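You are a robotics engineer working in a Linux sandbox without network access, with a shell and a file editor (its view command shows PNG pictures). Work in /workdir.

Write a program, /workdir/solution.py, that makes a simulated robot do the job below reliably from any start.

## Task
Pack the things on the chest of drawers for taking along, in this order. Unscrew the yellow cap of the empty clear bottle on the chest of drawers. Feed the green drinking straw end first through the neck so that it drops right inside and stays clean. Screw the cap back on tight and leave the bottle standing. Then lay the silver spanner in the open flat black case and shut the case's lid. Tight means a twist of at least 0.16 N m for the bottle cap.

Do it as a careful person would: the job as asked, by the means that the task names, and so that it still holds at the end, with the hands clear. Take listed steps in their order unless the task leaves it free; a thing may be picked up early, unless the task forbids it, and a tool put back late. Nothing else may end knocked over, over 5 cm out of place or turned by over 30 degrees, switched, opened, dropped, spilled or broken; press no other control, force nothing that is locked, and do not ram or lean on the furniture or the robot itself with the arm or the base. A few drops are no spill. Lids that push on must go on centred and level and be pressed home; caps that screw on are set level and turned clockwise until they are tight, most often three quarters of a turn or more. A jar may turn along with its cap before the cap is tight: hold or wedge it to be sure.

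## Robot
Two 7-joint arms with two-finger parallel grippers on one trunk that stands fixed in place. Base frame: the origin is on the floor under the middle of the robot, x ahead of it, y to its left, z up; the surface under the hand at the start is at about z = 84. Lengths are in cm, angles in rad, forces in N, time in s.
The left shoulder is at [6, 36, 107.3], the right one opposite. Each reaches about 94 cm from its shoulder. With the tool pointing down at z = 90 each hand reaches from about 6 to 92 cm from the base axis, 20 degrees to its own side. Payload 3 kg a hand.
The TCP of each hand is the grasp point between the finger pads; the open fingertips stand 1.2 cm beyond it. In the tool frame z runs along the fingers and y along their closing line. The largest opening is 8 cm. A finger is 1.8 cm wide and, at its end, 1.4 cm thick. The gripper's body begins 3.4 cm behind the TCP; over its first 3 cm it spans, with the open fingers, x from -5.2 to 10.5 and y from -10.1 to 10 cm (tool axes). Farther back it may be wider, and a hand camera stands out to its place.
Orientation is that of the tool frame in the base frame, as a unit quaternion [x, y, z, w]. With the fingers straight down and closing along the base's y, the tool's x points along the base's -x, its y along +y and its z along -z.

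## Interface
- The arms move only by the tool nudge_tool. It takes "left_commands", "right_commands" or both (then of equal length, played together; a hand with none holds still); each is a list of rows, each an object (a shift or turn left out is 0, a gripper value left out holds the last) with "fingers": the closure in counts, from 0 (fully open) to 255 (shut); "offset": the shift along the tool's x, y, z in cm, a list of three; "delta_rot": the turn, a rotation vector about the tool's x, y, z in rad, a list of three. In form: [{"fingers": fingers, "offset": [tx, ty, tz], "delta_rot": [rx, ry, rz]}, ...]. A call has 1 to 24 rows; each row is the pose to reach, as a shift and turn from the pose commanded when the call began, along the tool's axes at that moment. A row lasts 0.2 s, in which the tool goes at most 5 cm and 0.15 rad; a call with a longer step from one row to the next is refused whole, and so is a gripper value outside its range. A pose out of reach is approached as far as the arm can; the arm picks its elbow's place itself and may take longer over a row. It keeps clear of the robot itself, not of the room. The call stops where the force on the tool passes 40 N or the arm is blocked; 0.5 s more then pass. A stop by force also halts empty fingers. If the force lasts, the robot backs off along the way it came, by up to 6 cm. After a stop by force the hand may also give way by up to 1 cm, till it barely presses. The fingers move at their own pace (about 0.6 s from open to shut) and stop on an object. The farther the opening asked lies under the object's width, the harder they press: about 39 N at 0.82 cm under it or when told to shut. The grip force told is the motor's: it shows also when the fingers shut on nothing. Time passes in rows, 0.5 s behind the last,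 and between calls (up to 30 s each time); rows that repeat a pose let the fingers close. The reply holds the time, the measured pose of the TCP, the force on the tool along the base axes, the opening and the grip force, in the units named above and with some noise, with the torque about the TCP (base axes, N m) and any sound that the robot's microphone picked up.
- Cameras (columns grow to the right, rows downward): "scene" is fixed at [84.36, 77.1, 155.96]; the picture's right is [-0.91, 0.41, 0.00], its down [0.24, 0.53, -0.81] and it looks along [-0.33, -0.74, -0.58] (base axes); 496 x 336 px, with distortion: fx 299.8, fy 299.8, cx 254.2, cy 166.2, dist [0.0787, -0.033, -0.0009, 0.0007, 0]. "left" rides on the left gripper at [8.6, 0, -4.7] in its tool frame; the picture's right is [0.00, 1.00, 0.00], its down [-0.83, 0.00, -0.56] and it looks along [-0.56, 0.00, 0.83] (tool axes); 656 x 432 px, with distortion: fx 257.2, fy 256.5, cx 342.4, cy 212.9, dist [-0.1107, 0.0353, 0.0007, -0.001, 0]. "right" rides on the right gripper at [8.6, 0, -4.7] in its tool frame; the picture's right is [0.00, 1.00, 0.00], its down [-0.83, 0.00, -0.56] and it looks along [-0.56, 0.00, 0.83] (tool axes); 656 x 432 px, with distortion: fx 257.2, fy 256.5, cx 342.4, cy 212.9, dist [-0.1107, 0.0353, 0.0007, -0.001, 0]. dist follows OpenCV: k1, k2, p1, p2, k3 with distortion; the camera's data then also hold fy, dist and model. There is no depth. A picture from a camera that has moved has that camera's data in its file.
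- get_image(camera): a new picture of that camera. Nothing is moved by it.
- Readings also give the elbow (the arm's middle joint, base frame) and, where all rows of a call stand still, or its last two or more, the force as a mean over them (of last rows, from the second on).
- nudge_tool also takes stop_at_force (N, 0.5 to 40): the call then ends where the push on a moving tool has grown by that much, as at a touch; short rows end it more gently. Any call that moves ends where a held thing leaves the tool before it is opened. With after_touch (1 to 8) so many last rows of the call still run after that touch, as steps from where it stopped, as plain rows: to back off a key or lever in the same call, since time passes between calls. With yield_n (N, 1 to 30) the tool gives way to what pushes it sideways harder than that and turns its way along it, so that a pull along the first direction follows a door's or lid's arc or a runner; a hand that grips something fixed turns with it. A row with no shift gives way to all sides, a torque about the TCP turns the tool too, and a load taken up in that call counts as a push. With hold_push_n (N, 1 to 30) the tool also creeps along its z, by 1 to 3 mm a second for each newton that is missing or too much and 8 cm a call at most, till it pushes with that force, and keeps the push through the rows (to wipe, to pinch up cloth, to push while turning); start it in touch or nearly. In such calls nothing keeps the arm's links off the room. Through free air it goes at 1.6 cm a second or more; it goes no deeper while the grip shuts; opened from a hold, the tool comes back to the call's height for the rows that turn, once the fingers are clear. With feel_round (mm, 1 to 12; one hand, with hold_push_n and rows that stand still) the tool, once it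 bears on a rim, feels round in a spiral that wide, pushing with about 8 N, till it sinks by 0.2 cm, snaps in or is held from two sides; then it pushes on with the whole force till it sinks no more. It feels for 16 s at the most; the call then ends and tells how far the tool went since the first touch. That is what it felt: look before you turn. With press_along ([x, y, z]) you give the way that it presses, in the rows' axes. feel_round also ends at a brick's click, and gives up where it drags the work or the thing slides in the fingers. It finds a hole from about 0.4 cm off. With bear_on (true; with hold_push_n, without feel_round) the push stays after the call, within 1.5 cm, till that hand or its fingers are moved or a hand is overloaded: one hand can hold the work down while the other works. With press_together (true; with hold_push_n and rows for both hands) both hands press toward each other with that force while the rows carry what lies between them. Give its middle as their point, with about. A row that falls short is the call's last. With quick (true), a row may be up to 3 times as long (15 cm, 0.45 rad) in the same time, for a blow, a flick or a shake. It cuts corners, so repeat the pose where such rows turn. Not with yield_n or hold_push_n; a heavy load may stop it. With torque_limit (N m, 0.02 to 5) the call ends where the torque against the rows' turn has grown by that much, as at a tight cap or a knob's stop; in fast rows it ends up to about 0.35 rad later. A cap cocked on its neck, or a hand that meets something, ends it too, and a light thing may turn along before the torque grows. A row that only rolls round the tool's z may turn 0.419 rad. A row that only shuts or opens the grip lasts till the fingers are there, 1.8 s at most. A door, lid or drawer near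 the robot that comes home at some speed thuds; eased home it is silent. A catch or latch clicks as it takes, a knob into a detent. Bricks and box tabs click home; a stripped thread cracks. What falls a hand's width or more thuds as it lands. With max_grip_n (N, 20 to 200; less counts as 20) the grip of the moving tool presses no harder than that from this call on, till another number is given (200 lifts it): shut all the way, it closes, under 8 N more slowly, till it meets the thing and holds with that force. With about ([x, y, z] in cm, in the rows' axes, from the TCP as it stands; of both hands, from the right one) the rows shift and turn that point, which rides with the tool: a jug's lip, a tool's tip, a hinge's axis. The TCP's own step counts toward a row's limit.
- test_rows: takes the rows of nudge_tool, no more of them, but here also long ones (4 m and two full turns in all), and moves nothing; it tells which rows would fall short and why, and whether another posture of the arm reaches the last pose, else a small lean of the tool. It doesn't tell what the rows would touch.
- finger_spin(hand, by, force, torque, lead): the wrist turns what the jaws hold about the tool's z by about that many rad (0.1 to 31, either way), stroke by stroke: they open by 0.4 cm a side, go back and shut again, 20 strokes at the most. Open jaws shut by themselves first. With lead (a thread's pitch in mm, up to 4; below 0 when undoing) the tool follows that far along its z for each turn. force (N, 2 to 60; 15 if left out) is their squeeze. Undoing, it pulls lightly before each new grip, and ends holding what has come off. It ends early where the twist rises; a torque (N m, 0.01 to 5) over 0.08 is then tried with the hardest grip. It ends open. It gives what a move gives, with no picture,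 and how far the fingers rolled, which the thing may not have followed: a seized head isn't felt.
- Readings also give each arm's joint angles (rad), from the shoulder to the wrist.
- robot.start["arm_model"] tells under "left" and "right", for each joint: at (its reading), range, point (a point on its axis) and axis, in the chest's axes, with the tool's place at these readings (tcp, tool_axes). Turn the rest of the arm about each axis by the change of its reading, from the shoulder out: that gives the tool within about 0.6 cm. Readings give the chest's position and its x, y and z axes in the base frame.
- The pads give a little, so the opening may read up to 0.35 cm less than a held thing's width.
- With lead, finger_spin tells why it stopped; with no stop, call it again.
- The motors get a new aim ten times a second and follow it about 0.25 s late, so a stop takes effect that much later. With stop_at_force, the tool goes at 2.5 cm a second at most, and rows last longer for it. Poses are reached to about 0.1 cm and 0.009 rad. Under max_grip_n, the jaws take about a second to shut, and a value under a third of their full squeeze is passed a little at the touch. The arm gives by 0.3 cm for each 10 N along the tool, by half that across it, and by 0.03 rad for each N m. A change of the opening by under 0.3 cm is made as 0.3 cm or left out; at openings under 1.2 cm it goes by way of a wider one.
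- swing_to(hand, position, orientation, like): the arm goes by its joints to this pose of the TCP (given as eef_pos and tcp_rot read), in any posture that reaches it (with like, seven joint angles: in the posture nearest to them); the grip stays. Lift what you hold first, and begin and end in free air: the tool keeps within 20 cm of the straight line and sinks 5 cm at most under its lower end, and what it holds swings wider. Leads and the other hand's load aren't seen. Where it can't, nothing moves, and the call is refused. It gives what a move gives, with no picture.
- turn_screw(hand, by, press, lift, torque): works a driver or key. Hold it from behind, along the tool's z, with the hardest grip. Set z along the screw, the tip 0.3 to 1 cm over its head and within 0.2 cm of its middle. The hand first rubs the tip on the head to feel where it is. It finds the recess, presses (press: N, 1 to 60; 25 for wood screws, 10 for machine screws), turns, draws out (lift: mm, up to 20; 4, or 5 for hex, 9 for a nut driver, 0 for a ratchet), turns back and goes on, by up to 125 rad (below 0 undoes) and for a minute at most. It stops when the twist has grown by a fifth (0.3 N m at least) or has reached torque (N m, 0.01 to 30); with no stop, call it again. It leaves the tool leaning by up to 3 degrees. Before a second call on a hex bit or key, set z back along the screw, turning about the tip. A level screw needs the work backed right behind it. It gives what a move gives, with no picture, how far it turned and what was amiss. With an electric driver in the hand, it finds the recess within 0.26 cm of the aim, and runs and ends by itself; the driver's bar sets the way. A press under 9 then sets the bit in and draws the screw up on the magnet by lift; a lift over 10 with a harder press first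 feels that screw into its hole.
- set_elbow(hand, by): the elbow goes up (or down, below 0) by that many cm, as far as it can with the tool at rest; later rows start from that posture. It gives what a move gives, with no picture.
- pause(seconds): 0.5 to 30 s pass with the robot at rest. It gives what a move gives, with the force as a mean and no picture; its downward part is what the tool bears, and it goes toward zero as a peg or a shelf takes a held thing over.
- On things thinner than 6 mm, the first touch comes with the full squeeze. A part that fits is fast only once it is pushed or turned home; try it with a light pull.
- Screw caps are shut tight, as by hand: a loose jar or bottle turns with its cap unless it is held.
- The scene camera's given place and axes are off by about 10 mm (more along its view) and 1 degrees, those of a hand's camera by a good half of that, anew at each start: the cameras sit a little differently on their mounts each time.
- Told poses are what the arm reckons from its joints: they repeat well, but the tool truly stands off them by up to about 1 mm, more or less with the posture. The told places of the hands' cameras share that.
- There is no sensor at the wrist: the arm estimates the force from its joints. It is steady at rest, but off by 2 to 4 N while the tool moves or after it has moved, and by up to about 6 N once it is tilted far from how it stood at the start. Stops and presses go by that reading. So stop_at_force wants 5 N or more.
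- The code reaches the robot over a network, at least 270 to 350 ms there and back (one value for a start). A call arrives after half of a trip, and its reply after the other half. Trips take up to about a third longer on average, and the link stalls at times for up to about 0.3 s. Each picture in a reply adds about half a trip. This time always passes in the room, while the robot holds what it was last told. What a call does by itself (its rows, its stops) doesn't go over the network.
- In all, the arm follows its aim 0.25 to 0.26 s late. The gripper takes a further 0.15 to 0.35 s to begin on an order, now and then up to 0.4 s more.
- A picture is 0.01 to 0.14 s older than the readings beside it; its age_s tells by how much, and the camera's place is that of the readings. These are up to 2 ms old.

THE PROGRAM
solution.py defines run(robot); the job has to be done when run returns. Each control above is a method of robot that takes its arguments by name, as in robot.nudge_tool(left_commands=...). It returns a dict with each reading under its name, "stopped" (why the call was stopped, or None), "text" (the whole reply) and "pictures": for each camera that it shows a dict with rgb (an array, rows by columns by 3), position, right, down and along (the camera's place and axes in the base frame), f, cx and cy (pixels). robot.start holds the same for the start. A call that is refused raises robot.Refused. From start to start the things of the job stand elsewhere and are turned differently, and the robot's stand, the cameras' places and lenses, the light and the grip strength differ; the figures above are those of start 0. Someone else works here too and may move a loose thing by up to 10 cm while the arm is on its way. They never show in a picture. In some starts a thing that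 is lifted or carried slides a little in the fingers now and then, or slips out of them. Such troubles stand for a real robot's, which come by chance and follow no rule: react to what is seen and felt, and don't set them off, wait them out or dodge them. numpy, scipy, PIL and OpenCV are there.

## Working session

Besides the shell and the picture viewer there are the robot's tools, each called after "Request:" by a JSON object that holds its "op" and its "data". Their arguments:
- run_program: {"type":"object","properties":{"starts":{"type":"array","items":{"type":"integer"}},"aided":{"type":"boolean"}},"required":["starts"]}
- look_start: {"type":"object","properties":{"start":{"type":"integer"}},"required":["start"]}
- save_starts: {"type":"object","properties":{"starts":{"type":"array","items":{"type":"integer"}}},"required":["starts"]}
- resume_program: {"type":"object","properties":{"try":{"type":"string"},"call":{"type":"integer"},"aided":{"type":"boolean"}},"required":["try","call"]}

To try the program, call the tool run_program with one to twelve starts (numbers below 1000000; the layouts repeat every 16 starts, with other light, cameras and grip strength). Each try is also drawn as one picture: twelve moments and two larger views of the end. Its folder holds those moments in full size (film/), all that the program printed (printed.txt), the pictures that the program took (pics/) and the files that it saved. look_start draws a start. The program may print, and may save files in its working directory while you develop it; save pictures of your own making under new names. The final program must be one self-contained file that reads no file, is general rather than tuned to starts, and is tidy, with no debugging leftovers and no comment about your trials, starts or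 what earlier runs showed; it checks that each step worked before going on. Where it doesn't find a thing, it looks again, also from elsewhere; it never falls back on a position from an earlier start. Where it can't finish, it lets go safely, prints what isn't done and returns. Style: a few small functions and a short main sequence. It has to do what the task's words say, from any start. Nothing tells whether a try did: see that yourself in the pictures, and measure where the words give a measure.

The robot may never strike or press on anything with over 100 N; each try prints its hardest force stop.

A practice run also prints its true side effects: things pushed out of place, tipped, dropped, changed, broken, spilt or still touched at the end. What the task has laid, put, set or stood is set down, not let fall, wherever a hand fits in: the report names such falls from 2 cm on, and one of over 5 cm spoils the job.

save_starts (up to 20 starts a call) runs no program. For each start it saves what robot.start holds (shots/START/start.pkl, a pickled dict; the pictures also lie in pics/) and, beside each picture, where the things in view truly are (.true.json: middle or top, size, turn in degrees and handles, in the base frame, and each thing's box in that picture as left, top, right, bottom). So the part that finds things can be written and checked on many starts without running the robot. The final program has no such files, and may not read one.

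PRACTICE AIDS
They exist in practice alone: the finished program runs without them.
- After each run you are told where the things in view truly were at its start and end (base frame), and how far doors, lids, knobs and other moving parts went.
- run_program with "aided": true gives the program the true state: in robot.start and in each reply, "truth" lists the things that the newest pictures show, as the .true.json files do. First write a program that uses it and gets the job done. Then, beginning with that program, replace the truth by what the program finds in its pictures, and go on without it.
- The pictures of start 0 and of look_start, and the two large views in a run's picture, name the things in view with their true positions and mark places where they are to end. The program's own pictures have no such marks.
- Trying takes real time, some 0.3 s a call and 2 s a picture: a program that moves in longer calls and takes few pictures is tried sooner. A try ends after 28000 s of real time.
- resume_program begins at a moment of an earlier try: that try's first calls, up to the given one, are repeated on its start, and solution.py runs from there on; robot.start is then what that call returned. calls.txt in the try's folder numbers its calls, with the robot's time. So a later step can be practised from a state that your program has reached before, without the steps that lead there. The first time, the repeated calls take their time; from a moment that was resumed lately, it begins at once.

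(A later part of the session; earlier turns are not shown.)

```bash
cd /workdir && cat src/a_geo.py src/b_arm.py
```

```text
"""Put a straw into a bottle and a spanner into a case, with two arms.

The left hand holds the bottle while the right one works the cap. Lengths are in cm, in the base frame.
The place of a thing on the chest of drawers is (x, y, heading).
"""
import itertools
from collections import namedtuple
from functools import cached_property, partial

import cv2
import numpy as np
from scipy.ndimage import map_coordinates
from scipy.optimize import least_squares
from scipy.spatial.transform import Rotation as Rot

UP = np.array([0., 0., 1.])
RNG = np.random.default_rng(0)

TOP = 84.0
CHEST = np.array([22.2, 39.5])
CASE = np.array([9.5, 6.25])
RIM, LID_LENGTH, LID_DEPTH, LID_OPEN, LID_DOWN = TOP + 3.4, 12.5, 1.5, np.radians(115), .04
NECK, CAP, LOOSE_CAP = TOP + 22.4, TOP + 21.95, TOP + .75
STRAW_LENGTH, SPANNER_LENGTH = 21.4, 13.9
FINGERTIP = 1.2


class Trouble(Exception):
    """A step did not go as it should."""


def check(condition, words):
    if not condition:
        raise Trouble(words)


# ---------------------------------------------------------------- geometry

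def norm(v):
    return np.linalg.norm(v, axis=-1)


def unit(v):
    return np.asarray(v, float) / norm(v)[..., None]


def flat(heading):
    return np.stack([np.cos(heading), np.sin(heading), 0. * heading], -1)


def bearing(v):
    return np.arctan2(v[..., 1], v[..., 0])


def at(place, z):
    return np.array([place[0], place[1], z])


def frame(z, x):
    """Axes with this z, and with their x as near to the given one as can be."""
    y = unit(np.cross(z, x))
    z = unit(z) + 0 * y
    return np.stack([np.cross(y, z), y, z], -1)


def yawed(heading):
    return frame(UP, flat(heading))


def turned(axis, angle):
    return Rot.from_rotvec(np.multiply(axis, angle)).as_matrix()


def pose(pos, rot):
    matrix = np.eye(4)
    matrix[:3, 3], matrix[:3, :3] = pos, rot
    return matrix


def shifted(poses, by):
    return poses + pose(by, np.eye(3)) - np.eye(4)


def stand(place):
    """Takes poses from a thing's own frame to the base frame."""
    return pose(at(place, 0), yawed(place[2]))


def leaning(heading, lean):
    """Tool axes: the fingers lean from straight down toward a heading, with the camera behind and below them."""
    return frame(np.sin(lean) * flat(heading) - np.cos(lean) * UP, -np.cos(lean) * flat(heading) - np.sin(lean) * UP)


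def grid(*values):
    return np.array(list(itertools.product(*values)), float)


def placed(points, places):
    """Where the (x, y) points of a model lie when it stands at each of these places."""
    x, y, heading = np.moveaxis(places, -1, 0)[..., None]
    c, s = np.cos(heading), np.sin(heading)
    return np.stack([x + c * points[:, 0] - s * points[:, 1], y + s * points[:, 0] + c * points[:, 1]], -1)


def climb(score, starts, step, keep=6, rounds=14, tries=40):
    """Improve the best starts by ever smaller random steps; gives the best result and its score."""
    values = np.concatenate([score(part) for part in np.array_split(starts, 1 + len(starts) // 4000)])
    best = starts[np.argsort(-values)[:keep]]
    for shrink in .75 ** np.arange(rounds):
        noise = RNG.normal(size=(len(best), tries, starts.shape[1]))
        noise[:, 0] = 0
        trial = best[:, None] + shrink * np.multiply(step, noise)
        values = score(trial.reshape(-1, starts.shape[1])).reshape(len(best), tries)
        best = trial[np.arange(len(best)), values.argmax(1)]
    return best[values.max(1).argmax()], values.max()


# ---------------------------------------------------------------- shapes of the things

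def solid(centre, half=(0, 0, 0), radius=0., axes=np.eye(3)):
    """A box, grown all round by a radius."""
    return np.array(centre, float), np.array(half, float), radius, axes


def gap(centres, radii, solids):
    """The least distance between a set of balls and the solids."""
    points, least = centres.reshape(-1, 3).T.copy(), np.full(centres.size // 3, 99.)
    for centre, half, radius, axes in solids:
        over = np.abs(axes.T @ (points - centre[:, None])) - half[:, None]
        least = np.minimum(least, np.sqrt((np.maximum(over, 0) ** 2).sum(0)) + np.minimum(over.max(0), 0) - radius)
    return (least.reshape(centres.shape[:-1]) - radii).min(-1)


def in_sight(eye, points, boxes, margin=0.):
    """Whether the lines from an eye through the points pass beside the boxes."""
    beside = True
    for centre, half, _, axes in boxes:
        start, way = (eye - centre) @ axes, (points - eye) @ axes + 1e-9
        spread = (half + margin) / np.abs(way)
        beside = beside & ((-start / way - spread).max(-1) > (-start / way + spread).min(-1))
    return beside


def chest_solids(place):
    """The chest, the wall behind it and the hooks high on that wall."""
    axes = yawed(place[2])
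    wall = at(place, 0) + (CHEST[0] + 2) * axes[:, 0]
    return [solid(at(place, TOP / 2), (*CHEST, TOP / 2), 0, axes),
            solid(wall + axes @ [50, 0, 100], (50, 200, 200), 0, axes),
            solid(wall + axes @ [0, -100, 140], (9, 45, 3), 5, axes)]


def fan_solids(place):
    """The fan's foot and head, and the socket on the wall near it."""
    axes = yawed(place[2])
    return [solid(at(place, TOP), (7, 7, 1), 4, axes), solid(at(place, TOP + 26.5), radius=18),
            solid(at(place, TOP + 20) + 21 * axes[:, 0], (4.5, 23, 5), 0, axes)]


def bottle_solids(place):
    return [solid(at(place, TOP + 8.5), (0, 0, 8), 3.2), solid(at(place, NECK - 3), (0, 0, 2), 1.7)]


def headroom(place):
    """The room that a hand needs over the bottle to turn the cap."""
    return [solid(at(place, CAP + 16), radius=12)]


def lid_frame(place, angle):
    """The middle of the hinge, and axes along the hinge, out to the lid's edge and into the lid."""
    along, back, _ = yawed(place[2]).T
    out = np.sin(angle) * UP - np.cos(angle) * back
    return at(place, RIM) + 6.4 * back, np.stack([along, out, np.cross(along, out)], -1)


def lid_solids(place, angle):
    hinge, axes = lid_frame(place, angle)
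    return [solid(hinge + axes @ [0, LID_LENGTH / 2, -LID_DEPTH / 2], (CASE[0], LID_LENGTH / 2, LID_DEPTH / 2), 0, axes)]


def tray_solids(place):
    axes = yawed(place[2])
    walls = [((side * (CASE[0] - .2), 0, 0), (.2, CASE[1], 3.4)) for side in (1, -1)]
    walls += [((0, side * (CASE[1] - .2), 0), (CASE[0], .2, 3.4)) for side in (1, -1)]
    return [solid(at(place, TOP) + axes @ centre, half, 0, axes) for centre, half in walls]


def rod_solids(place, length, radius):
    return [solid(at(place, TOP), (length / 2, 0, 0), radius, yawed(place[2]))]


TRUNK = [solid((0, 0, 110), (0, 0, 50), 6), solid((4, 0, 70), (14, 50, 4))]
HAND = np.array([(0, y, z, 2.15) for y in np.linspace(-8.2, 8.2, 7) for z in (-5.5, -8.6)]
                + [(-4.2, 0, -6.2, 2.1), (9.3, 0, -6.3, 2.5), (5.5, 0, -8.3, 1.4), (0, 7, -12.5, 2.5),
                   (0, -7, -12.5, 2.5), (0, 0, -13.5, 4.8), (0, 0, -19, 5), (0, 0, -25, 5)])
LINK_RADII = np.array([9, 10, 7, 6.5, 5, 5, 5.5, 5.5, 5.5])


def finger_balls(width):
    return np.array([(0, side * (width / 2 + r), z, r) for side in (1, -1) for z, r in ((.45, .72), (-1, 1), (-2.5, 1.25))])


def carried(balls, poses):
    """Centres and radii of balls that ride with a tool."""
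    return poses[..., None, :3, 3] + balls[:, :3] @ poses[..., :3, :3].swapaxes(-1, -2), balls[:, 3]


# ---------------------------------------------------------------- kinematics

class Chain:
    """The joints of an arm; every method takes many postures at once."""

    def __init__(self, model, origin):
        self.inward = -np.sign(model['point'][0][1])
        self.rest = np.array(model['at'])
        self.low, self.high = np.array(model['range']).T
        self.points = np.array([*model['point'], model['tcp']]) + origin
        self.axes = unit(np.array(model['axis']))
        self.tool = Rot.from_matrix(np.transpose(model['tool_axes'])).as_matrix()
        self.skew = np.cross(np.eye(3), self.axes[:, None])

    def forward(self, q):
        """The tool's pose, and the joints' points and axes."""
        change = (q - self.rest)[..., None, None]
        turns = np.eye(3) + np.sin(change) * self.skew + (1 - np.cos(change)) * (self.skew @ self.skew)
        rot, pos, points, axes = np.eye(3), self.points[0] + np.zeros(q.shape[:-1] + (3,)), [], []
        for i, link in enumerate(np.diff(self.points, axis=0)):
            rot = rot @ turns[..., i, :, :]
            points.append(pos)
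            axes.append(rot @ self.axes[i])
            pos = pos + rot @ link
        tool = np.eye(4) + np.zeros(q.shape[:-1] + (1, 1))
        tool[..., :3, 3], tool[..., :3, :3] = pos, rot @ self.tool
        return tool, np.stack(points, -2), np.stack(axes, -2)

    def inverse(self, poses, q, steps, margin):
        """Postures near q for these tool poses, and which of them get there."""
        for _ in range(steps):
            tool, points, axes = self.forward(q)
            turn = Rot.from_matrix(poses[..., :3, :3] @ tool[:, :3, :3].swapaxes(1, 2)).as_rotvec()
            error = np.hstack([(poses - tool)[:, :3, 3] / 30, turn])
            jacobian = np.concatenate([np.cross(axes, tool[:, None, :3, 3] - points) / 30, axes], -1)
            aim = error * np.minimum(1, .5 / (norm(error) + 1e-9))[:, None]
            move = jacobian @ np.linalg.solve(jacobian.swapaxes(1, 2) @ jacobian + 2e-3 * np.eye(6), aim[..., None])
            q = np.clip(q + move[..., 0], self.low + margin, self.high - margin)
        return q, norm(error) < 5e-3

    def link_balls(self, q):
        tool, points, axes = self.forward(q)
        shoulder, elbow, wrist, side = points[..., 0, :], points[..., 3, :], points[..., 5, :], self.inward * axes[..., 5, :]
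        back = unit(elbow - wrist)
        forearm = [wrist + b * back + s * side for b, s in ((28, 0), (20, 0), (16, 8), (8, 8), (0, 8), (0, 0))]
        return np.stack([(shoulder + elbow) / 2, elbow, *forearm, (wrist + tool[..., :3, :] @ [0, 0, -20.7, 1]) / 2], -2), LINK_RADII


# ---------------------------------------------------------------- arms

NOTHING = np.zeros((0, 4))
Choice = namedtuple('Choice', 'index postures room')


class Arm:
    def __init__(self, cell, side):
        self.cell, self.side = cell, side
        self.chain = Chain(cell.read['arm_model'][side], np.array(cell.read['chest position']))
        self.shoulder = self.chain.points[1]
        self.mount = np.zeros(6)
        self.holds, self.load, self.grasp = None, NOTHING, None
        self.opening, self.retreat = 8., []

    def reading(self, name):
        return np.array(self.cell.read[f'{self.side}_{name}'])

    pos = property(lambda self: self.reading('eef_pos'))
    pose = property(lambda self: pose(self.pos, Rot.from_quat(self.reading('tcp_rot')).as_matrix()))
    q = property(lambda self: self.reading('joint angles'))
    width = property(lambda self: float(self.reading('width')))
    gripping = property(lambda self: self.width > .4 and self.reading('grip_force') > 5)

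    def balls(self, q):
        """Balls that cover the arm, its hand and its load in this posture."""
        hand = carried(np.vstack([HAND, finger_balls(self.width), self.load]), self.chain.forward(q)[0])
        return [np.concatenate(parts) for parts in zip(hand, self.chain.link_balls(q))]

    def solids(self, q):
        return [solid(centre, radius=radius) for centre, radius in zip(*self.balls(q))]

    def reaches(self, poses):
        local = np.einsum('...i,...ij->...j', self.shoulder - poses[..., :3, 3], poses[..., :3, :3])
        return np.hypot(local[..., 2] + 21, norm(local[..., :2]) - 8.8) < 71.3

    def hand_room(self, poses, solids, fingers):
        """The room round the hand; the fingers and their load need less of it."""
        body = gap(*carried(HAND, poses), [*solids, solid(self.shoulder - 15 * UP, (0, 0, 15), 10)])
        tips = gap(*carried(fingers, poses), solids)
        return np.minimum(body, np.where(tips < 0, tips, tips + 2))

    def plan(self, paths, costs, solids, width, enough=3.):
        """Choose one of many tool paths, and postures for it; None if none can be followed."""
        index = np.flatnonzero(self.reaches(paths).all(1))
        room = np.zeros(len(paths))
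        room[index] = np.minimum(self.hand_room(paths[index], solids, finger_balls(width)).min(1), enough)
        index = np.array([i for i in np.argsort(costs - room) if room[i] > .2][:90], int)
        if not len(index):
            return None
        seeds = self.chain.rest + RNG.normal(size=(max(5, 60 // len(index)), len(index), 7)) * [.7, .5, .7, .5, 1.5, .8, 1.5]
        seeds[0] = self.q
        index = np.tile(index, len(seeds))
        q, reached = self.chain.inverse(paths[index, 0], seeds.reshape(-1, 7), 45, .15)
        postures = [q]
        for k in range(1, paths.shape[1]):
            q, good = self.chain.inverse(paths[index, k], q, 8, .05)
            postures.append(q)
            reached &= good
        postures = np.stack(postures, 1)
        room = np.minimum(room[index], gap(*self.chain.link_balls(postures), solids).min(1))
        slack = np.minimum(postures - self.chain.low, self.chain.high - postures).min((1, 2))
        effort = (1.5 if self.holds else .25) * np.abs(postures[:, 0] - self.q).sum(1)
        effort += .3 * np.abs(postures[:, 0] - self.chain.rest)[:, :5].sum(1)
        score = np.where(reached & (room > .2), room + 6 * np.minimum(slack, .4) - effort - costs[index], -np.inf)
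        best = score.argmax()
        return Choice(index[best], postures[best], room[best]) if np.isfinite(score[best]) else None

    def route(self, goal, solids):
        """Postures from here to the goal, and those among them at which the way bends."""
        start, fingers = self.q, np.vstack([finger_balls(self.width), self.load])

        def postures(ways):
            knots = np.clip(ways.reshape(-1, 2, 7), self.chain.low + .1, self.chain.high - .1).swapaxes(0, 1)
            knots = [start + 0 * knots[0], *knots, goal + 0 * knots[0]]
            return np.concatenate([knots[0][:, None]] + [np.linspace(a, b, 9, axis=1)[:, 1:] for a, b in zip(knots, knots[1:])], 1)

        def room(q):
            return np.minimum(self.hand_room(self.chain.forward(q)[0], solids, fingers), gap(*self.chain.link_balls(q), solids))

        def lack(q):
            free = room(q)
            need = np.minimum(free[:, :1] + 5 * norm(q - start), free[:, -1:] + 5 * norm(q - goal)).clip(max=3.5)
            outside = self.cell.overhang(self.chain.forward(q)[0][..., :3, 3]) * bool(self.holds)
            return np.maximum(need - free, 0).max(1) + .2 * (outside.max(1) - outside[:, [0, -1]].max(1))

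        def score(ways):
            q = postures(ways)
            height = self.chain.forward(q)[0][..., 2, 3].max(1) if self.holds else 0
            return -lack(q) - .6 * norm(np.diff(q, axis=1)).sum(1) - .08 * height

        straight = np.linspace(start, goal, 4)[1:3].reshape(1, 14)
        if lack(postures(straight))[0] < .5:
            return postures(straight)[0], [24]
        for effort in (4, 6, 8) if self.holds in ('straw', 'spanner') else (1, 4, 8):
            bends = RNG.normal(size=(80 * effort, 7)) * np.linspace(0, .6 + effort / 8, 80 * effort)[:, None]
            way = postures(climb(score, straight + np.tile(bends, 2), .2, keep=2 + effort // 2, rounds=4 + effort, tries=8 + 8 * effort)[0])
            free = room(way)[0]
            if free.min() > min(free[0], free[-1], 1.5) - .5:
                return way[0], [8, 16, 24]
        raise Trouble(f'there is no free way for the {self.side} arm')

    def travel(self, goal):
        """Go through free air to a posture, by the joints where the arm agrees, else in short straight lines."""
        if np.abs(goal - self.q).max() < .02:
            return
        postures, bends = self.route(goal, self.cell.solids(self))
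        here, self.retreat = 0, []
        while here < bends[-1]:
            bend = min(k for k in bends if k > here)
            first = here
            for here in sorted({min(here + n, bend) for n in (24, 12, 6, 3)}, reverse=True):
                if self.swing(postures[first:here + 1]):
                    break
            else:
                self.move(self.chain.forward(postures[here])[0])

    def swing(self, postures):
        """Go through postures in one swing; False if the arm would take another way, or none."""
        q, tools = postures[-1], self.chain.forward(postures)[0]
        tool, points = tools[-1], tools[:, :3, 3]
        bulge = points - np.linspace(points[0], points[-1], len(points))
        if norm(bulge).max() > 15 or points[:, 2].min() < points[[0, -1], 2].min() - 3.5:
            return False
        try:
            reply = self.cell.call('swing_to', hand=self.side, position=tool[:3, 3].tolist(),
                                   orientation=Rot.from_matrix(tool[:3, :3]).as_quat().tolist(), like=q.tolist())
        except self.cell.robot.Refused:
            return False
        check(not reply['stopped'], reply['stopped'])
        return True

    def move(self, *path, step=2.5, within=1., fingers=None, **options):
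        """Go in straight lines through these poses; tells whether a touch that was asked for ended the move."""
        poses = []
        for a, b in zip([self.pose, *path], path):
            shift, turn = (b - a)[:3, 3], Rot.from_matrix(b[:3, :3] @ a[:3, :3].T).as_rotvec()
            shares = np.linspace(0, 1, int(max(norm(shift) / step, norm(turn) / .12)) + 2)[1:]
            poses += [pose(a[:3, 3] + share * shift, turned(turn, share) @ a[:3, :3]) for share in shares]
        grip = {} if fingers is None else {'fingers': fingers}
        for first in range(0, len(poses), 24):
            rows = [{'offset': row[:3, 3].tolist(), 'delta_rot': Rot.from_matrix(row[:3, :3]).as_rotvec().tolist(), **grip}
                    for row in np.linalg.inv(self.pose) @ poses[first:first + 24]]
            reply = self.cell.call('nudge_tool', **{f'{self.side}_commands': rows}, **options)
            if reply['stopped']:
                check('stop_at_force' in options and 'force' in reply['stopped'], reply['stopped'])
                return True
        check(norm(self.pos - path[-1][:3, 3]) < within, f'the {self.side} hand has not got to its aim')
        check(self.holds in (None, 'straw') or self.gripping, f'the {self.holds} has slipped out of the hand')
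        return False

    def lift(self, by, **options):
        return self.move(shifted(self.pose, by * UP), **options)

    def touch(self, depth, force=5):
        """Go down slowly; tells whether something was met on the way."""
        return self.lift(-depth, step=.2, stop_at_force=force)

    def grip(self, closure, force=200):
        self.cell.call('nudge_tool', **{f'{self.side}_commands': [{'fingers': closure}]}, max_grip_n=force)
        return self.width

    def take(self, name, load, grasp):
        """Note a held thing: balls that cover it, and the tool's pose in its frame when it lies on the top."""
        self.holds, self.load, self.grasp, self.retreat = name, load, grasp, []

    def has_load(self):
        """Whether the thing is still in the hand; the pinch on a straw is too slight to be felt, so that is looked at."""
        if self.holds != 'straw':
            return self.gripping
        view, points = self.picture(), grid((-2, -1.5, 1.2, 1.6, 2), np.arange(-20, 21) * .05, [.85], [1]) @ self.pose[:3].T
        return .05 * view.sample(view.cue('greenish'), points.reshape(5, -1, 3)).sum(1).max() > .45

    def withdraw(self):
        """Go back out the way the hand came in."""
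        path, self.retreat = self.retreat, []
        if path:
            self.move(*path, within=5)

    def let_go(self):
        self.holds, self.load = None, NOTHING
        self.grip(closure_for(self.opening))
        self.withdraw()

    def picture(self):
        return self.cell.picture(self.side)

    def look(self, target, sides=0., rise=1.1, roll=0., distance=36., avoid=()):
        """Bring the camera near one of these sides of a point, height angle, roll and distance; take a picture."""
        wishes = grid(bearing(self.shoulder - target) + np.resize(sides, 300), [rise], [roll], [distance])
        misses = RNG.normal(size=(300, 4)) * np.linspace(0, 2.5, 300)[:, None]
        paths = np.array([[camera_pose(target, *view)] for view in wishes + misses * [.4, .17, .4, distance / 10]])
        costs = 2.5 * norm(misses) + .5 * self.cell.overhang(paths[:, 0, :3, 3]) * bool(self.holds)
        choice = self.plan(paths, costs, [*self.cell.solids(self), *avoid], self.width, enough=4)
        check(choice, f'there is no place for the {self.side} camera')
        self.travel(choice.postures[0])
        return self.picture()

    def park(self):
        """Get out of the other arm's way."""
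        places = grid((20, 30), (40, 50, 60), (128, 138), (-.8, 0, .8))
        paths = np.array([[pose((x, y * np.sign(self.shoulder[1]), z), leaning(heading, 0.))] for x, y, z, heading in places])
        if norm(paths[:, 0, :3, 3] - self.pos).min() > 2:
            choice = self.plan(paths, .1 * (places[:, 0] - places[:, 1]), self.cell.solids(self), self.width, enough=10)
            check(choice, f'there is no place to park the {self.side} arm')
            self.travel(choice.postures[0])


def closure_for(width):
    return round(255 * (1 - width / 8))


def camera_pose(target, heading, rise, roll, distance):
    """The tool pose in which the hand's camera looks at a point."""
    camera = leaning(heading + np.pi, np.pi / 2 - rise)
    rot = turned(camera[:, 2], roll) @ camera @ frame(np.array([-.56, 0, .83]), np.array([1., 0, 0])).T
    return pose(target - distance * camera[:, 2] - rot @ [8.6, 0, -4.7], rot)
```

```bash
cd /workdir && cat src/c_see.py src/d_cell.py
```

```text
# ---------------------------------------------------------------- pictures

def ramp(value, low, high):
    return np.clip((value - low) / (high - low), 0, 1)


def contrast(image):
    """How far each pixel stands out from its surroundings, so that glare does not count."""
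    return image + 2.56 - cv2.medianBlur(np.uint8(np.clip(50 * image + 128, 0, 255)), 51) / 50


class View:
    """A picture with its camera; mount is the camera's turn and shift from where it is said to sit."""

    def __init__(self, picture, mount, robot_balls):
        self.rgb, self.mount, self.robot_balls = picture['rgb'], mount, robot_balls
        self.told_eye = np.array(picture['position'])
        self.told_axes = Rot.from_matrix(np.transpose([picture['right'], picture['down'], picture['along']])).as_matrix()
        self.lens = np.array([[picture['f'], 0, picture['cx']], [0, picture['fy'], picture['cy']], [0, 0, 1]])
        self.dist = np.array(picture['dist'])
        self.wood = np.array([62., 51., 47.])
        self.cues = {}

    eye = property(lambda self: self.told_eye + self.told_axes @ self.mount[3:])
    axes = property(lambda self: self.told_axes @ turned(self.mount[:3], 1))

    def pixels(self, points):
        local = (points - self.eye) @ self.axes
        xy = local[..., :2] / np.maximum(local[..., 2:], .1)
        square = np.minimum((xy ** 2).sum(-1, keepdims=True), 4)
        k1, k2, p1, p2 = self.dist[:4]
        xy = xy * (1 + k1 * square + k2 * square ** 2 + 2 * (xy @ [p2, p1])[..., None]) + square * [p2, p1]
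        return xy * self.lens.diagonal()[:2] + self.lens[:2, 2]

    def own_rays(self, pixels):
        xy = cv2.undistortPointsIter(np.float64(pixels).reshape(-1, 1, 2), self.lens, self.dist, None, None, (3, 30, 1e-6))
        return unit(np.insert(xy[:, 0], 2, 1, axis=1))

    def sample(self, image, points):
        return map_coordinates(image, np.moveaxis(self.pixels(points), -1, 0)[::-1], order=1)

    @cached_property
    def free(self):
        """1 where the robot is not in the picture."""
        height, width = self.rgb.shape[:2]
        rays = self.own_rays(grid(np.arange(1.5, height, 4), np.arange(1.5, width, 4))[:, ::-1]) @ self.told_axes.T
        toward, radii = self.robot_balls[0] - self.told_eye, self.robot_balls[1] + .3
        outside = norm(toward) > radii + 1
        hidden = (rays @ toward[outside].T > np.sqrt(norm(toward[outside]) ** 2 - radii[outside] ** 2)).any(1)
        return cv2.resize(np.float32(~hidden).reshape(height // 4, width // 4), (width, height))

    @cached_property
    def features(self):
        grey = cv2.createCLAHE(3, (6, 4)).apply(cv2.cvtColor(self.rgb, cv2.COLOR_RGB2GRAY))
        sift = cv2.SIFT_create(1500, contrastThreshold=.015, enable_precise_upscale=True)
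        points, marks = sift.detectAndCompute(grey, np.uint8(self.free > .9))
        return self.own_rays([p.pt for p in points]), np.sqrt(marks / marks.sum(1, keepdims=True))

    def learn_wood(self, chest):
        """Take the colour of the chest's top in this picture as the measure of all colours."""
        points = np.insert(placed(grid(np.arange(-21, 21), np.arange(-38, 38)), chest), 2, TOP, axis=1)
        points = points[self.sample(self.free * self.cue('brown'), points) > .5]
        if len(points) > 100:
            self.wood = np.array([np.median(self.sample(np.float32(self.rgb[..., i]), points)) for i in range(3)])
        self.cues = {}

    def cue(self, name):
        if name not in self.cues:
            smooth = cv2.GaussianBlur(np.float32(self.rgb), (0, 0), 1.5 if name in ('brown', 'black') else .6)
            self.cues[name] = np.float32(CUES[name](*np.log((smooth + 4) / (self.wood + 4)).transpose(2, 0, 1)))
        return self.cues[name]


CUES = {
    'brown': lambda r, g, b: ramp(r - b, -.2, -.1) * ramp(r - b, .4, .3) * ramp(g, .7, .4) * ramp(g, -.7, -.5),
    'blue': lambda r, g, b: ramp(b - r, .4, .7),
    'white': lambda r, g, b: ramp(np.minimum(r, b), .3, .7),
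    'black': lambda r, g, b: ramp(r, -.1, -.4) * ramp(b - r, .7, .5) * ramp(b - r, .07, .19),
    'yellow': lambda r, g, b: ramp(np.minimum(r, g) - b, .35, .65) * ramp(r - g, .45, .3),
    'green': lambda r, g, b: ramp(g - np.maximum(r, b), .15, .45),
    'greenish': lambda r, g, b: ramp(g - np.maximum(r, b), .04, .14),
    'greenness': lambda r, g, b: g - (r + b) / 2,
    'steel': lambda r, g, b: ramp(contrast(2 * b - r), .12, .5) * ramp(g - np.maximum(r, b), .25, .1),
    'light': lambda r, g, b: np.maximum(r, b - .25),
    'pale': lambda r, g, b: (r + g) / 2,
}


def calibrate(views):
    """The mount that makes the rays to the same marks in a hand's pictures meet."""
    pairs = []
    for (i, a), (j, b) in itertools.combinations(enumerate(views), 2):
        for best, second in cv2.BFMatcher().knnMatch(a.features[1], b.features[1], k=2):
            if best.distance < .8 * second.distance:
                pairs.append((i, j, a.features[0][best.queryIdx], b.features[0][best.trainIdx]))
    check(len(pairs) > 50, 'the pictures have too little in common')
    first, second, rays_a, rays_b = map(np.array, zip(*pairs))
    told_axes, told_eyes = np.array([v.told_axes for v in views]), np.array([v.told_eye for v in views])

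    def misses(mount):
        axes, eyes = told_axes @ turned(mount[:3], 1), told_eyes + told_axes @ mount[3:]
        a, b = np.einsum('nij,nj->ni', axes[first], rays_a), np.einsum('nij,nj->ni', axes[second], rays_b)
        base = unit(eyes[second] - eyes[first])
        return 257 * (np.cross(base, a) * b).sum(1) / np.hypot(norm(np.cross(base, a)), norm(np.cross(base, b)))

    mount, usual = np.zeros(6), np.array([.01] * 3 + [1] * 3)
    for pixels in (8, 3, 1, .5):
        near = np.abs(misses(mount)) < 4 * pixels
        fit = least_squares(lambda m: np.r_[misses(m)[near], .3 * m / usual], mount, loss='cauchy', f_scale=pixels, x_scale=usual)
        mount = fit.x
    return mount, (.5 * np.sqrt(np.linalg.inv(fit.jac.T @ fit.jac).diagonal()) / usual).max()


# ---------------------------------------------------------------- finding things

def layer(views, cue, z, ticks, screens):
    """What the views show of a cue on a level plane, sharp and blurred."""
    points = np.stack([*np.meshgrid(*ticks, indexing='ij'), np.full((len(ticks[0]), len(ticks[1])), z)], -1)
    total, seen = .003, .01
    for view in views:
        shown = cv2.remap(np.dstack([view.cue(cue) * view.free, view.free]), np.float32(view.pixels(points)), None, cv2.INTER_LINEAR)
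        visible = in_sight(view.eye, points, screens)
        total, seen = total + visible * shown[..., 0], seen + visible * shown[..., 1]
    return total / seen, cv2.GaussianBlur(total / seen, (0, 0), 3)


def flat_score(model, fine, views, places, screens=()):
    """A function that scores a level model at places like these, leaving out what the screens hide.

    A model is a list of (cue, height, groups of points, weight); of each, the group that shows the cue most counts.
    """
    reach = max(norm(part[2][0]).max() for part in model) + 3
    low, high = places[:, :2].min(0) - reach, places[:, :2].max(0) + reach
    ticks = [np.arange(a, b, fine) for a, b in zip(low, high)]
    layers = {key: layer(views, *key, ticks, screens) for key in {part[:2] for part in model}}

    def score(blurred, trial):
        def shown(image, points):
            return map_coordinates(image, np.moveaxis(placed(points, trial) - low, -1, 0) / fine, order=1, mode='nearest').mean(-1)

        return sum(weight * np.max([shown(layers[cue, z][blurred], points) for points in groups], 0)
                   for cue, z, groups, weight in model)

    return score


def refine(score, places, step):
    """Search with the blurred score, again along the best place's heading, and then near it with the sharp score."""
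    step = np.array(step)
    for slide in (10, 0):
        best = climb(partial(score, True), places, 1.5 * step, rounds=6, tries=20)[0]
        noise = RNG.normal(size=(200, 3)) * np.linspace(0, 1, 200)[:, None]
        places = best + step * noise + np.outer(RNG.normal(size=200), slide * step[0] * flat(best[2])) * bool(step[2])
    return climb(partial(score, False), places, step / 2, keep=2, rounds=9)


def outline(half, count):
    along = np.linspace(-1, 1, count)
    return np.vstack([grid(along, (-1, 1)), grid((-1, 1), along[1:-1])]) * half


def ring(radius, count=16):
    return radius * flat(np.arange(count) * 2 * np.pi / count)[:, :2]


def rod_model(cue, length, shaft, head, flank):
    along, end = np.linspace(-1, 1, 13) * (length / 2 - 2), length / 2 * np.array([1, -1])
    parts = [([grid(along, (-shaft, shaft))], .7), ([grid(along[::2], (side,)) for side in (-flank, flank)], -.7),
             ([grid(np.outer(end, 1 - np.array([.6, 1.4, 2.4]) / length).ravel(), (-head, head))], .3),
             ([grid(end * (1 + .8 / length), (-head, head))], -.3)]
    return [(cue, TOP + .35, groups, weight) for groups, weight in parts]


CHEST_MODEL = [('brown', TOP, [outline(CHEST - 1, 12)], 1), ('brown', TOP, [outline(CHEST + 1, 12)], -.7),
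               ('brown', TOP, [grid(range(-18, 19, 6), range(-35, 36, 7))], 3),
               ('blue', TOP, [grid(CHEST[0] + np.array([3, 6]), range(-36, 37, 8))], 1)]
FAN_MODEL = [('white', TOP + 2, [np.vstack([ring(9), ring(5, 8)])], 1), ('white', TOP + 2, [ring(13)], -.6)]
STRAW_MODEL = rod_model('green', STRAW_LENGTH, .12, .12, .9)
SPANNER_MODEL = rod_model('steel', SPANNER_LENGTH, .3, .75, 1.6)
BODY = np.array([(2.5, 3.15, 0), (4, 3.15, 0), (6, 3.15, 0), (8.5, 3.15, 0), (10.5, 3.03, 0), (12, 3.03, 0), (14, 3.17, 0),
                 (15.5, 3.17, -.06), (16.8, 3, -.2), (18, 2.7, -.35), (19, 2.25, -.55), (19.8, 1.7, -.7)]) + [TOP, 0, 0]
RIM_SLOPES = -np.array([0, .12, .25, .45, .7, 1.1, 1.7, 2.6])
CAP_EDGES = np.vstack([grid([CAP + .75], [1.55], RIM_SLOPES), grid([CAP - .75], [1.55], -RIM_SLOPES)])
NECK_EDGES = grid([NECK], [1.3], RIM_SLOPES)
BOX_EDGES = np.array([p for p in grid(*[(-1, -.4, .4, 1)] * 2, (-1, 1)) if np.abs(p[:2]).max() == 1])


def yellow_edge(inner, outer):
    return np.tanh(1.5 * np.maximum(inner - outer, 0))


def clear_edge(inner, outer):
    """Clear plastic is paler than a dark ground, and a little darker than a light one."""
    light = ramp(outer, .55, .85)
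    return (1 - light) * np.tanh(2.5 * np.maximum(inner - outer, 0)) + light * np.tanh(10 * (outer - inner)) * ramp(inner, .4, .6)


def round_score(views, cue, judge, profile, blurred, places):
    """How well a cue just inside and just outside its outline speaks for an upright round thing.

    Its profile is a list of (height, radius, slope).
    """
    height, radius, slope = profile.T
    total, seen = 0, len(profile) / 2
    for view in views:
        toward = view.eye[:2] - places[:, :2]
        cosine = (radius + slope * (view.eye[2] - height)) / norm(toward)[:, None]
        around = bearing(toward)[:, None] + np.multiply.outer([1, -1], np.arccos(np.clip(cosine, -1, 1)))
        edge = places[:, None] * [1, 1, 0] + radius[:, None] * flat(around) + height[:, None] * UP
        outward = (.5 if blurred else .12) * unit(flat(around) - slope[:, None] * UP)
        weight = view.sample(view.free, edge) * (np.abs(cosine) < 1)
        shown = judge(view.sample(view.cue(cue), edge - outward), view.sample(view.cue(cue), edge + outward))
        total, seen = total + (weight * shown).sum((0, 2)), seen + weight.sum((0, 2))
    return total / seen


def bottle_score(views, capped, blurred, places):
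    body = round_score(views, 'pale', clear_edge, BODY, blurred, places)
    if capped:
        return .6 * body + .4 * round_score(views, 'yellow', yellow_edge, CAP_EDGES, blurred, places)
    return .5 * body + .3 * round_score(views, 'pale', clear_edge, NECK_EDGES, blurred, places)


def cap_score(views, blurred, places):
    return round_score(views, 'yellow', yellow_edge, CAP_EDGES + [LOOSE_CAP - CAP, 0, 0], blurred, places)


def case_score(views, lid, blurred, places):
    """How much blacker and darker it is just inside the case's outline than just outside."""
    boxes = [solid((0, 0, TOP + 1.7), (*CASE, 1.7)), *lid_solids(np.zeros(3), lid)]
    margin = 1.2 if blurred else .35
    inner = np.vstack([centre + (BOX_EDGES * np.maximum(half - margin, 0)) @ axes.T for centre, half, _, axes in boxes])
    outer = np.vstack([centre + (BOX_EDGES * (half + margin)) @ axes.T for centre, half, _, axes in boxes])
    rot, origin = yawed(places[:, 2]), places * [1, 1, 0]
    points = origin[:, None] + np.stack([inner, outer])[:, None] @ rot.swapaxes(1, 2)
    total, seen = 0, 3
    for view in views:
        beside = in_sight(np.einsum('ni,nij->nj', view.eye - origin, rot)[:, None], outer, boxes, margin / 2)
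        free, black, light = (view.sample(image, points) for image in (view.free, view.cue('black'), view.cue('light')))
        weights = np.array([free[0], free[1] * beside, free[0] * free[1] * beside])
        shown = [black[0] - .5, .5 - black[1], np.tanh(5 * (light[1] - light[0]))]
        total, seen = total + (weights * shown).sum(-1), seen + weights.sum(-1)
    return [.3, .3, .7] @ (total / seen)


# ---------------------------------------------------------------- the work place

# How a thing is searched for: the least score that counts, the spacing and headings of the first tries, the later steps.
Kind = namedtuple('Kind', 'sure spacing headings step')
KINDS = {'bottle': Kind(.32, .8, [0], (.3, .3, 0)), 'cap': Kind(.4, .8, [0], (.3, .3, 0)),
         'case': Kind(.6, 3, range(0, 360, 15), (.8, .8, .08)),
         'straw': Kind(.45, 1.2, range(0, 180, 9), (.45, .45, .04)),
         'spanner': Kind(.56, 1.2, range(0, 180, 9), (.45, .45, .06))}
RODS = {'straw': (STRAW_LENGTH, .7), 'spanner': (SPANNER_LENGTH - 2, 1), 'cap': (0, 2)}
SURVEY = [(0, .75, 0, 38), (.8, .95, 0, 38), (0, 1.4, .8, 42), (0, 1.15, 0, 33), (0, 1.4, -.8, 42), (-.8, .95, 0, 38)]


class Cell:
    """The robot, its latest readings, and the places where the things were last seen."""

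    def __init__(self, robot):
        self.robot, self.read = robot, dict(robot.start)
        self.arms = self.left, self.right = Arm(self, 'left'), Arm(self, 'right')
        self.mounts = {'left': self.left.mount, 'right': self.right.mount, 'scene': np.zeros(6)}
        self.places, self.homes, self.lost, self.doubtful = {}, {}, set(), []
        self.capped, self.fed, self.tight, self.lid = True, False, False, LID_OPEN
        self.sounds, self.work_spot, self.seeker = '', None, self.right

    def call(self, control, **arguments):
        reply = getattr(self.robot, control)(**arguments)
        self.read.update(reply)
        self.sounds += str(reply.get('heard', ''))
        return reply

    def view(self, camera, reply):
        balls = [np.concatenate(parts) for parts in zip(*(arm.balls(arm.q) for arm in self.arms))]
        view = View(reply['pictures'][camera], self.mounts[camera], balls)
        if 'chest' in self.places:
            view.learn_wood(self.places['chest'])
        return view

    def picture(self, camera):
        return self.view(camera, self.call('get_image', camera=camera))

    def shape(self, name, place, skip=()):
        if name == 'case':
            return tray_solids(place) * ('tray' not in skip) + lid_solids(place, self.lid) * ('lid' not in skip)
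        if name == 'unseen':
            return [solid(at(place, TOP), (*CHEST, 23), 0, yawed(place[2]))]
        if name in RODS:
            return rod_solids(place, *RODS[name])
        return {'chest': chest_solids, 'fan': fan_solids, 'bottle': bottle_solids}[name](place)

    def things(self, *skip):
        skip += tuple(arm.holds for arm in self.arms if arm.holds != 'bottle')
        return sum((self.shape(name, place, skip) for name, place in self.places.items() if name not in skip), self.doubtful)

    def supposing(self, name, place, question):
        """The answer to a question about the cell if a thing stood at another place."""
        real, self.places[name] = self.places[name], place
        try:
            return question(self)
        finally:
            self.places[name] = real

    def solids(self, arm, *skip):
        other = self.other(arm)
        return self.things(*skip) + TRUNK + other.solids(other.q) * (other.side not in skip)

    def other(self, arm):
        return self.right if arm is self.left else self.left

    def overhang(self, points, margin=4.):
        """How far points lie outside the chest's top, less a margin."""
        chest = self.places['chest']
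        local = (points[..., :2] - chest[:2]) @ yawed(chest[2])[:2, :2]
        return norm(np.maximum(np.abs(local) - CHEST + margin, 0))

    def anywhere(self, spacing, headings=(0,)):
        """Places all over the chest's top."""
        local = grid(np.arange(1 - CHEST[0], CHEST[0], spacing), np.arange(1 - CHEST[1], CHEST[1], spacing), headings)
        return np.c_[placed(local, self.places['chest']), local[:, 2]]

    def scorer(self, name, views, places):
        if name in ('straw', 'spanner'):
            lid = lid_solids(self.places['case'], self.lid)
            return flat_score(STRAW_MODEL if name == 'straw' else SPANNER_MODEL, .15, views, places, lid)
        return {'case': partial(case_score, views, self.lid), 'bottle': partial(bottle_score, views, self.capped),
                'cap': partial(cap_score, views)}[name]

    def search(self, arm, name, views=()):
        """Find a thing anywhere on the top, looking from one side after another until it is seen for sure."""
        views, kind = list(views), KINDS[name]
        places = self.anywhere(kind.spacing, np.radians(kind.headings))
        target = self.places.get(name, self.places['chest'])
        for wish in [*SURVEY[::-1], None]:
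            if len(views) > 2:
                place, score = refine(self.scorer(name, views, places), places, kind.step)
                if score > kind.sure:
                    if name in self.places and (name != 'case' or self.lid == LID_DOWN):
                        place[2] -= np.pi * round((place[2] - self.places[name][2]) / np.pi)
                    self.places[name], self.doubtful = place, []
                    self.lost.discard(name)
                    return
                target = self.places['chest']
            check(wish, f'the {name} is not to be seen')
            views.append(arm.look(at(target, TOP + 13 * (name == 'bottle')), *wish))

    def confirm(self, name, views):
        """Correct a thing's place by the views; False if they do not show it there, or show it better nearby."""
        last, kind = self.places[name], KINDS[name]
        places = self.anywhere(kind.spacing, np.radians(kind.headings))
        places = np.vstack([last, places[norm(places[:, :2] - last[:2]) < 13]])
        score = self.scorer(name, views, places)
        pull = {'bottle': .3, 'case': .06}.get(name, .02) * np.array([1, 1, 50])
        place, _ = climb(lambda trial: score(False, trial) - (trial - last) ** 2 @ pull,
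                         last + kind.step * RNG.normal(size=(200, 3)), np.divide(kind.step, 2), keep=2, rounds=9)
        here, (rival, there) = score(False, place[None])[0], refine(score, places, kind.step)
        if here < .6 * kind.sure or (there > max(here + .05, kind.sure) and norm(rival[:2] - place[:2]) > 1.5):
            self.doubtful = self.shape(name, rival) * bool(there > kind.sure)
            return False
        self.places[name] = place
        return True

    def look_again(self, arm, name, views=None):
        """Make sure that a thing is still in its place, from other sides too if there is any doubt."""
        last, tool, retreat = self.places[name], arm.pose, arm.retreat
        if self.confirm(name, views or [arm.picture()]):
            return
        self.lost.add(name)
        arm.withdraw()
        posture = arm.q
        self.search(arm, name)
        change = self.places[name] - last
        check(norm(change[:2]) < 1.5 and np.cos(change[2]) > .99, f'the {name} has moved')
        arm.travel(posture)
        arm.retreat = retreat
        arm.move(tool)


def find_furniture(cell, views):
    places = grid(range(10, 101, 4), range(-70, 71, 4), np.radians(range(-96, 97, 6)))
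    chest, score = refine(flat_score(CHEST_MODEL, .5, views, places), places, (1.5, 1.5, .035))
    check(score > 2, 'the chest of drawers is not in view')
    for view in views:
        view.learn_wood(chest)
    cell.places.update(chest=chest, unseen=chest)
    places = cell.anywhere(2)
    cell.places['fan'] = at(refine(flat_score(FAN_MODEL, .5, views, places), places, (1.5, 1.5, 0))[0], chest[2])


def survey(cell):
    """Look over the chest with each hand, set its camera right, and find the things."""
    first = {camera: cell.picture(camera) for camera in cell.mounts}
    find_furniture(cell, list(first.values()))
    views = []
    for arm in (cell.right, cell.left):
        cell.other(arm).park()
        away = at(cell.places['chest'] - arm.shoulder, 0)
        target = at(arm.shoulder, TOP) + min(norm(away) - 8, 80) * unit(away)
        own = [first[arm.side]] + [arm.look(target, *wish) for wish in SURVEY]
        arm.mount[:], doubt = calibrate(own)
        check(doubt < .5, f'the {arm.side} camera could not be set right')
        views += own
    find_furniture(cell, views)
    for name in ('bottle', 'case', 'straw', 'spanner'):
        cell.search(cell.left, name, views)
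    del cell.places['unseen']
```

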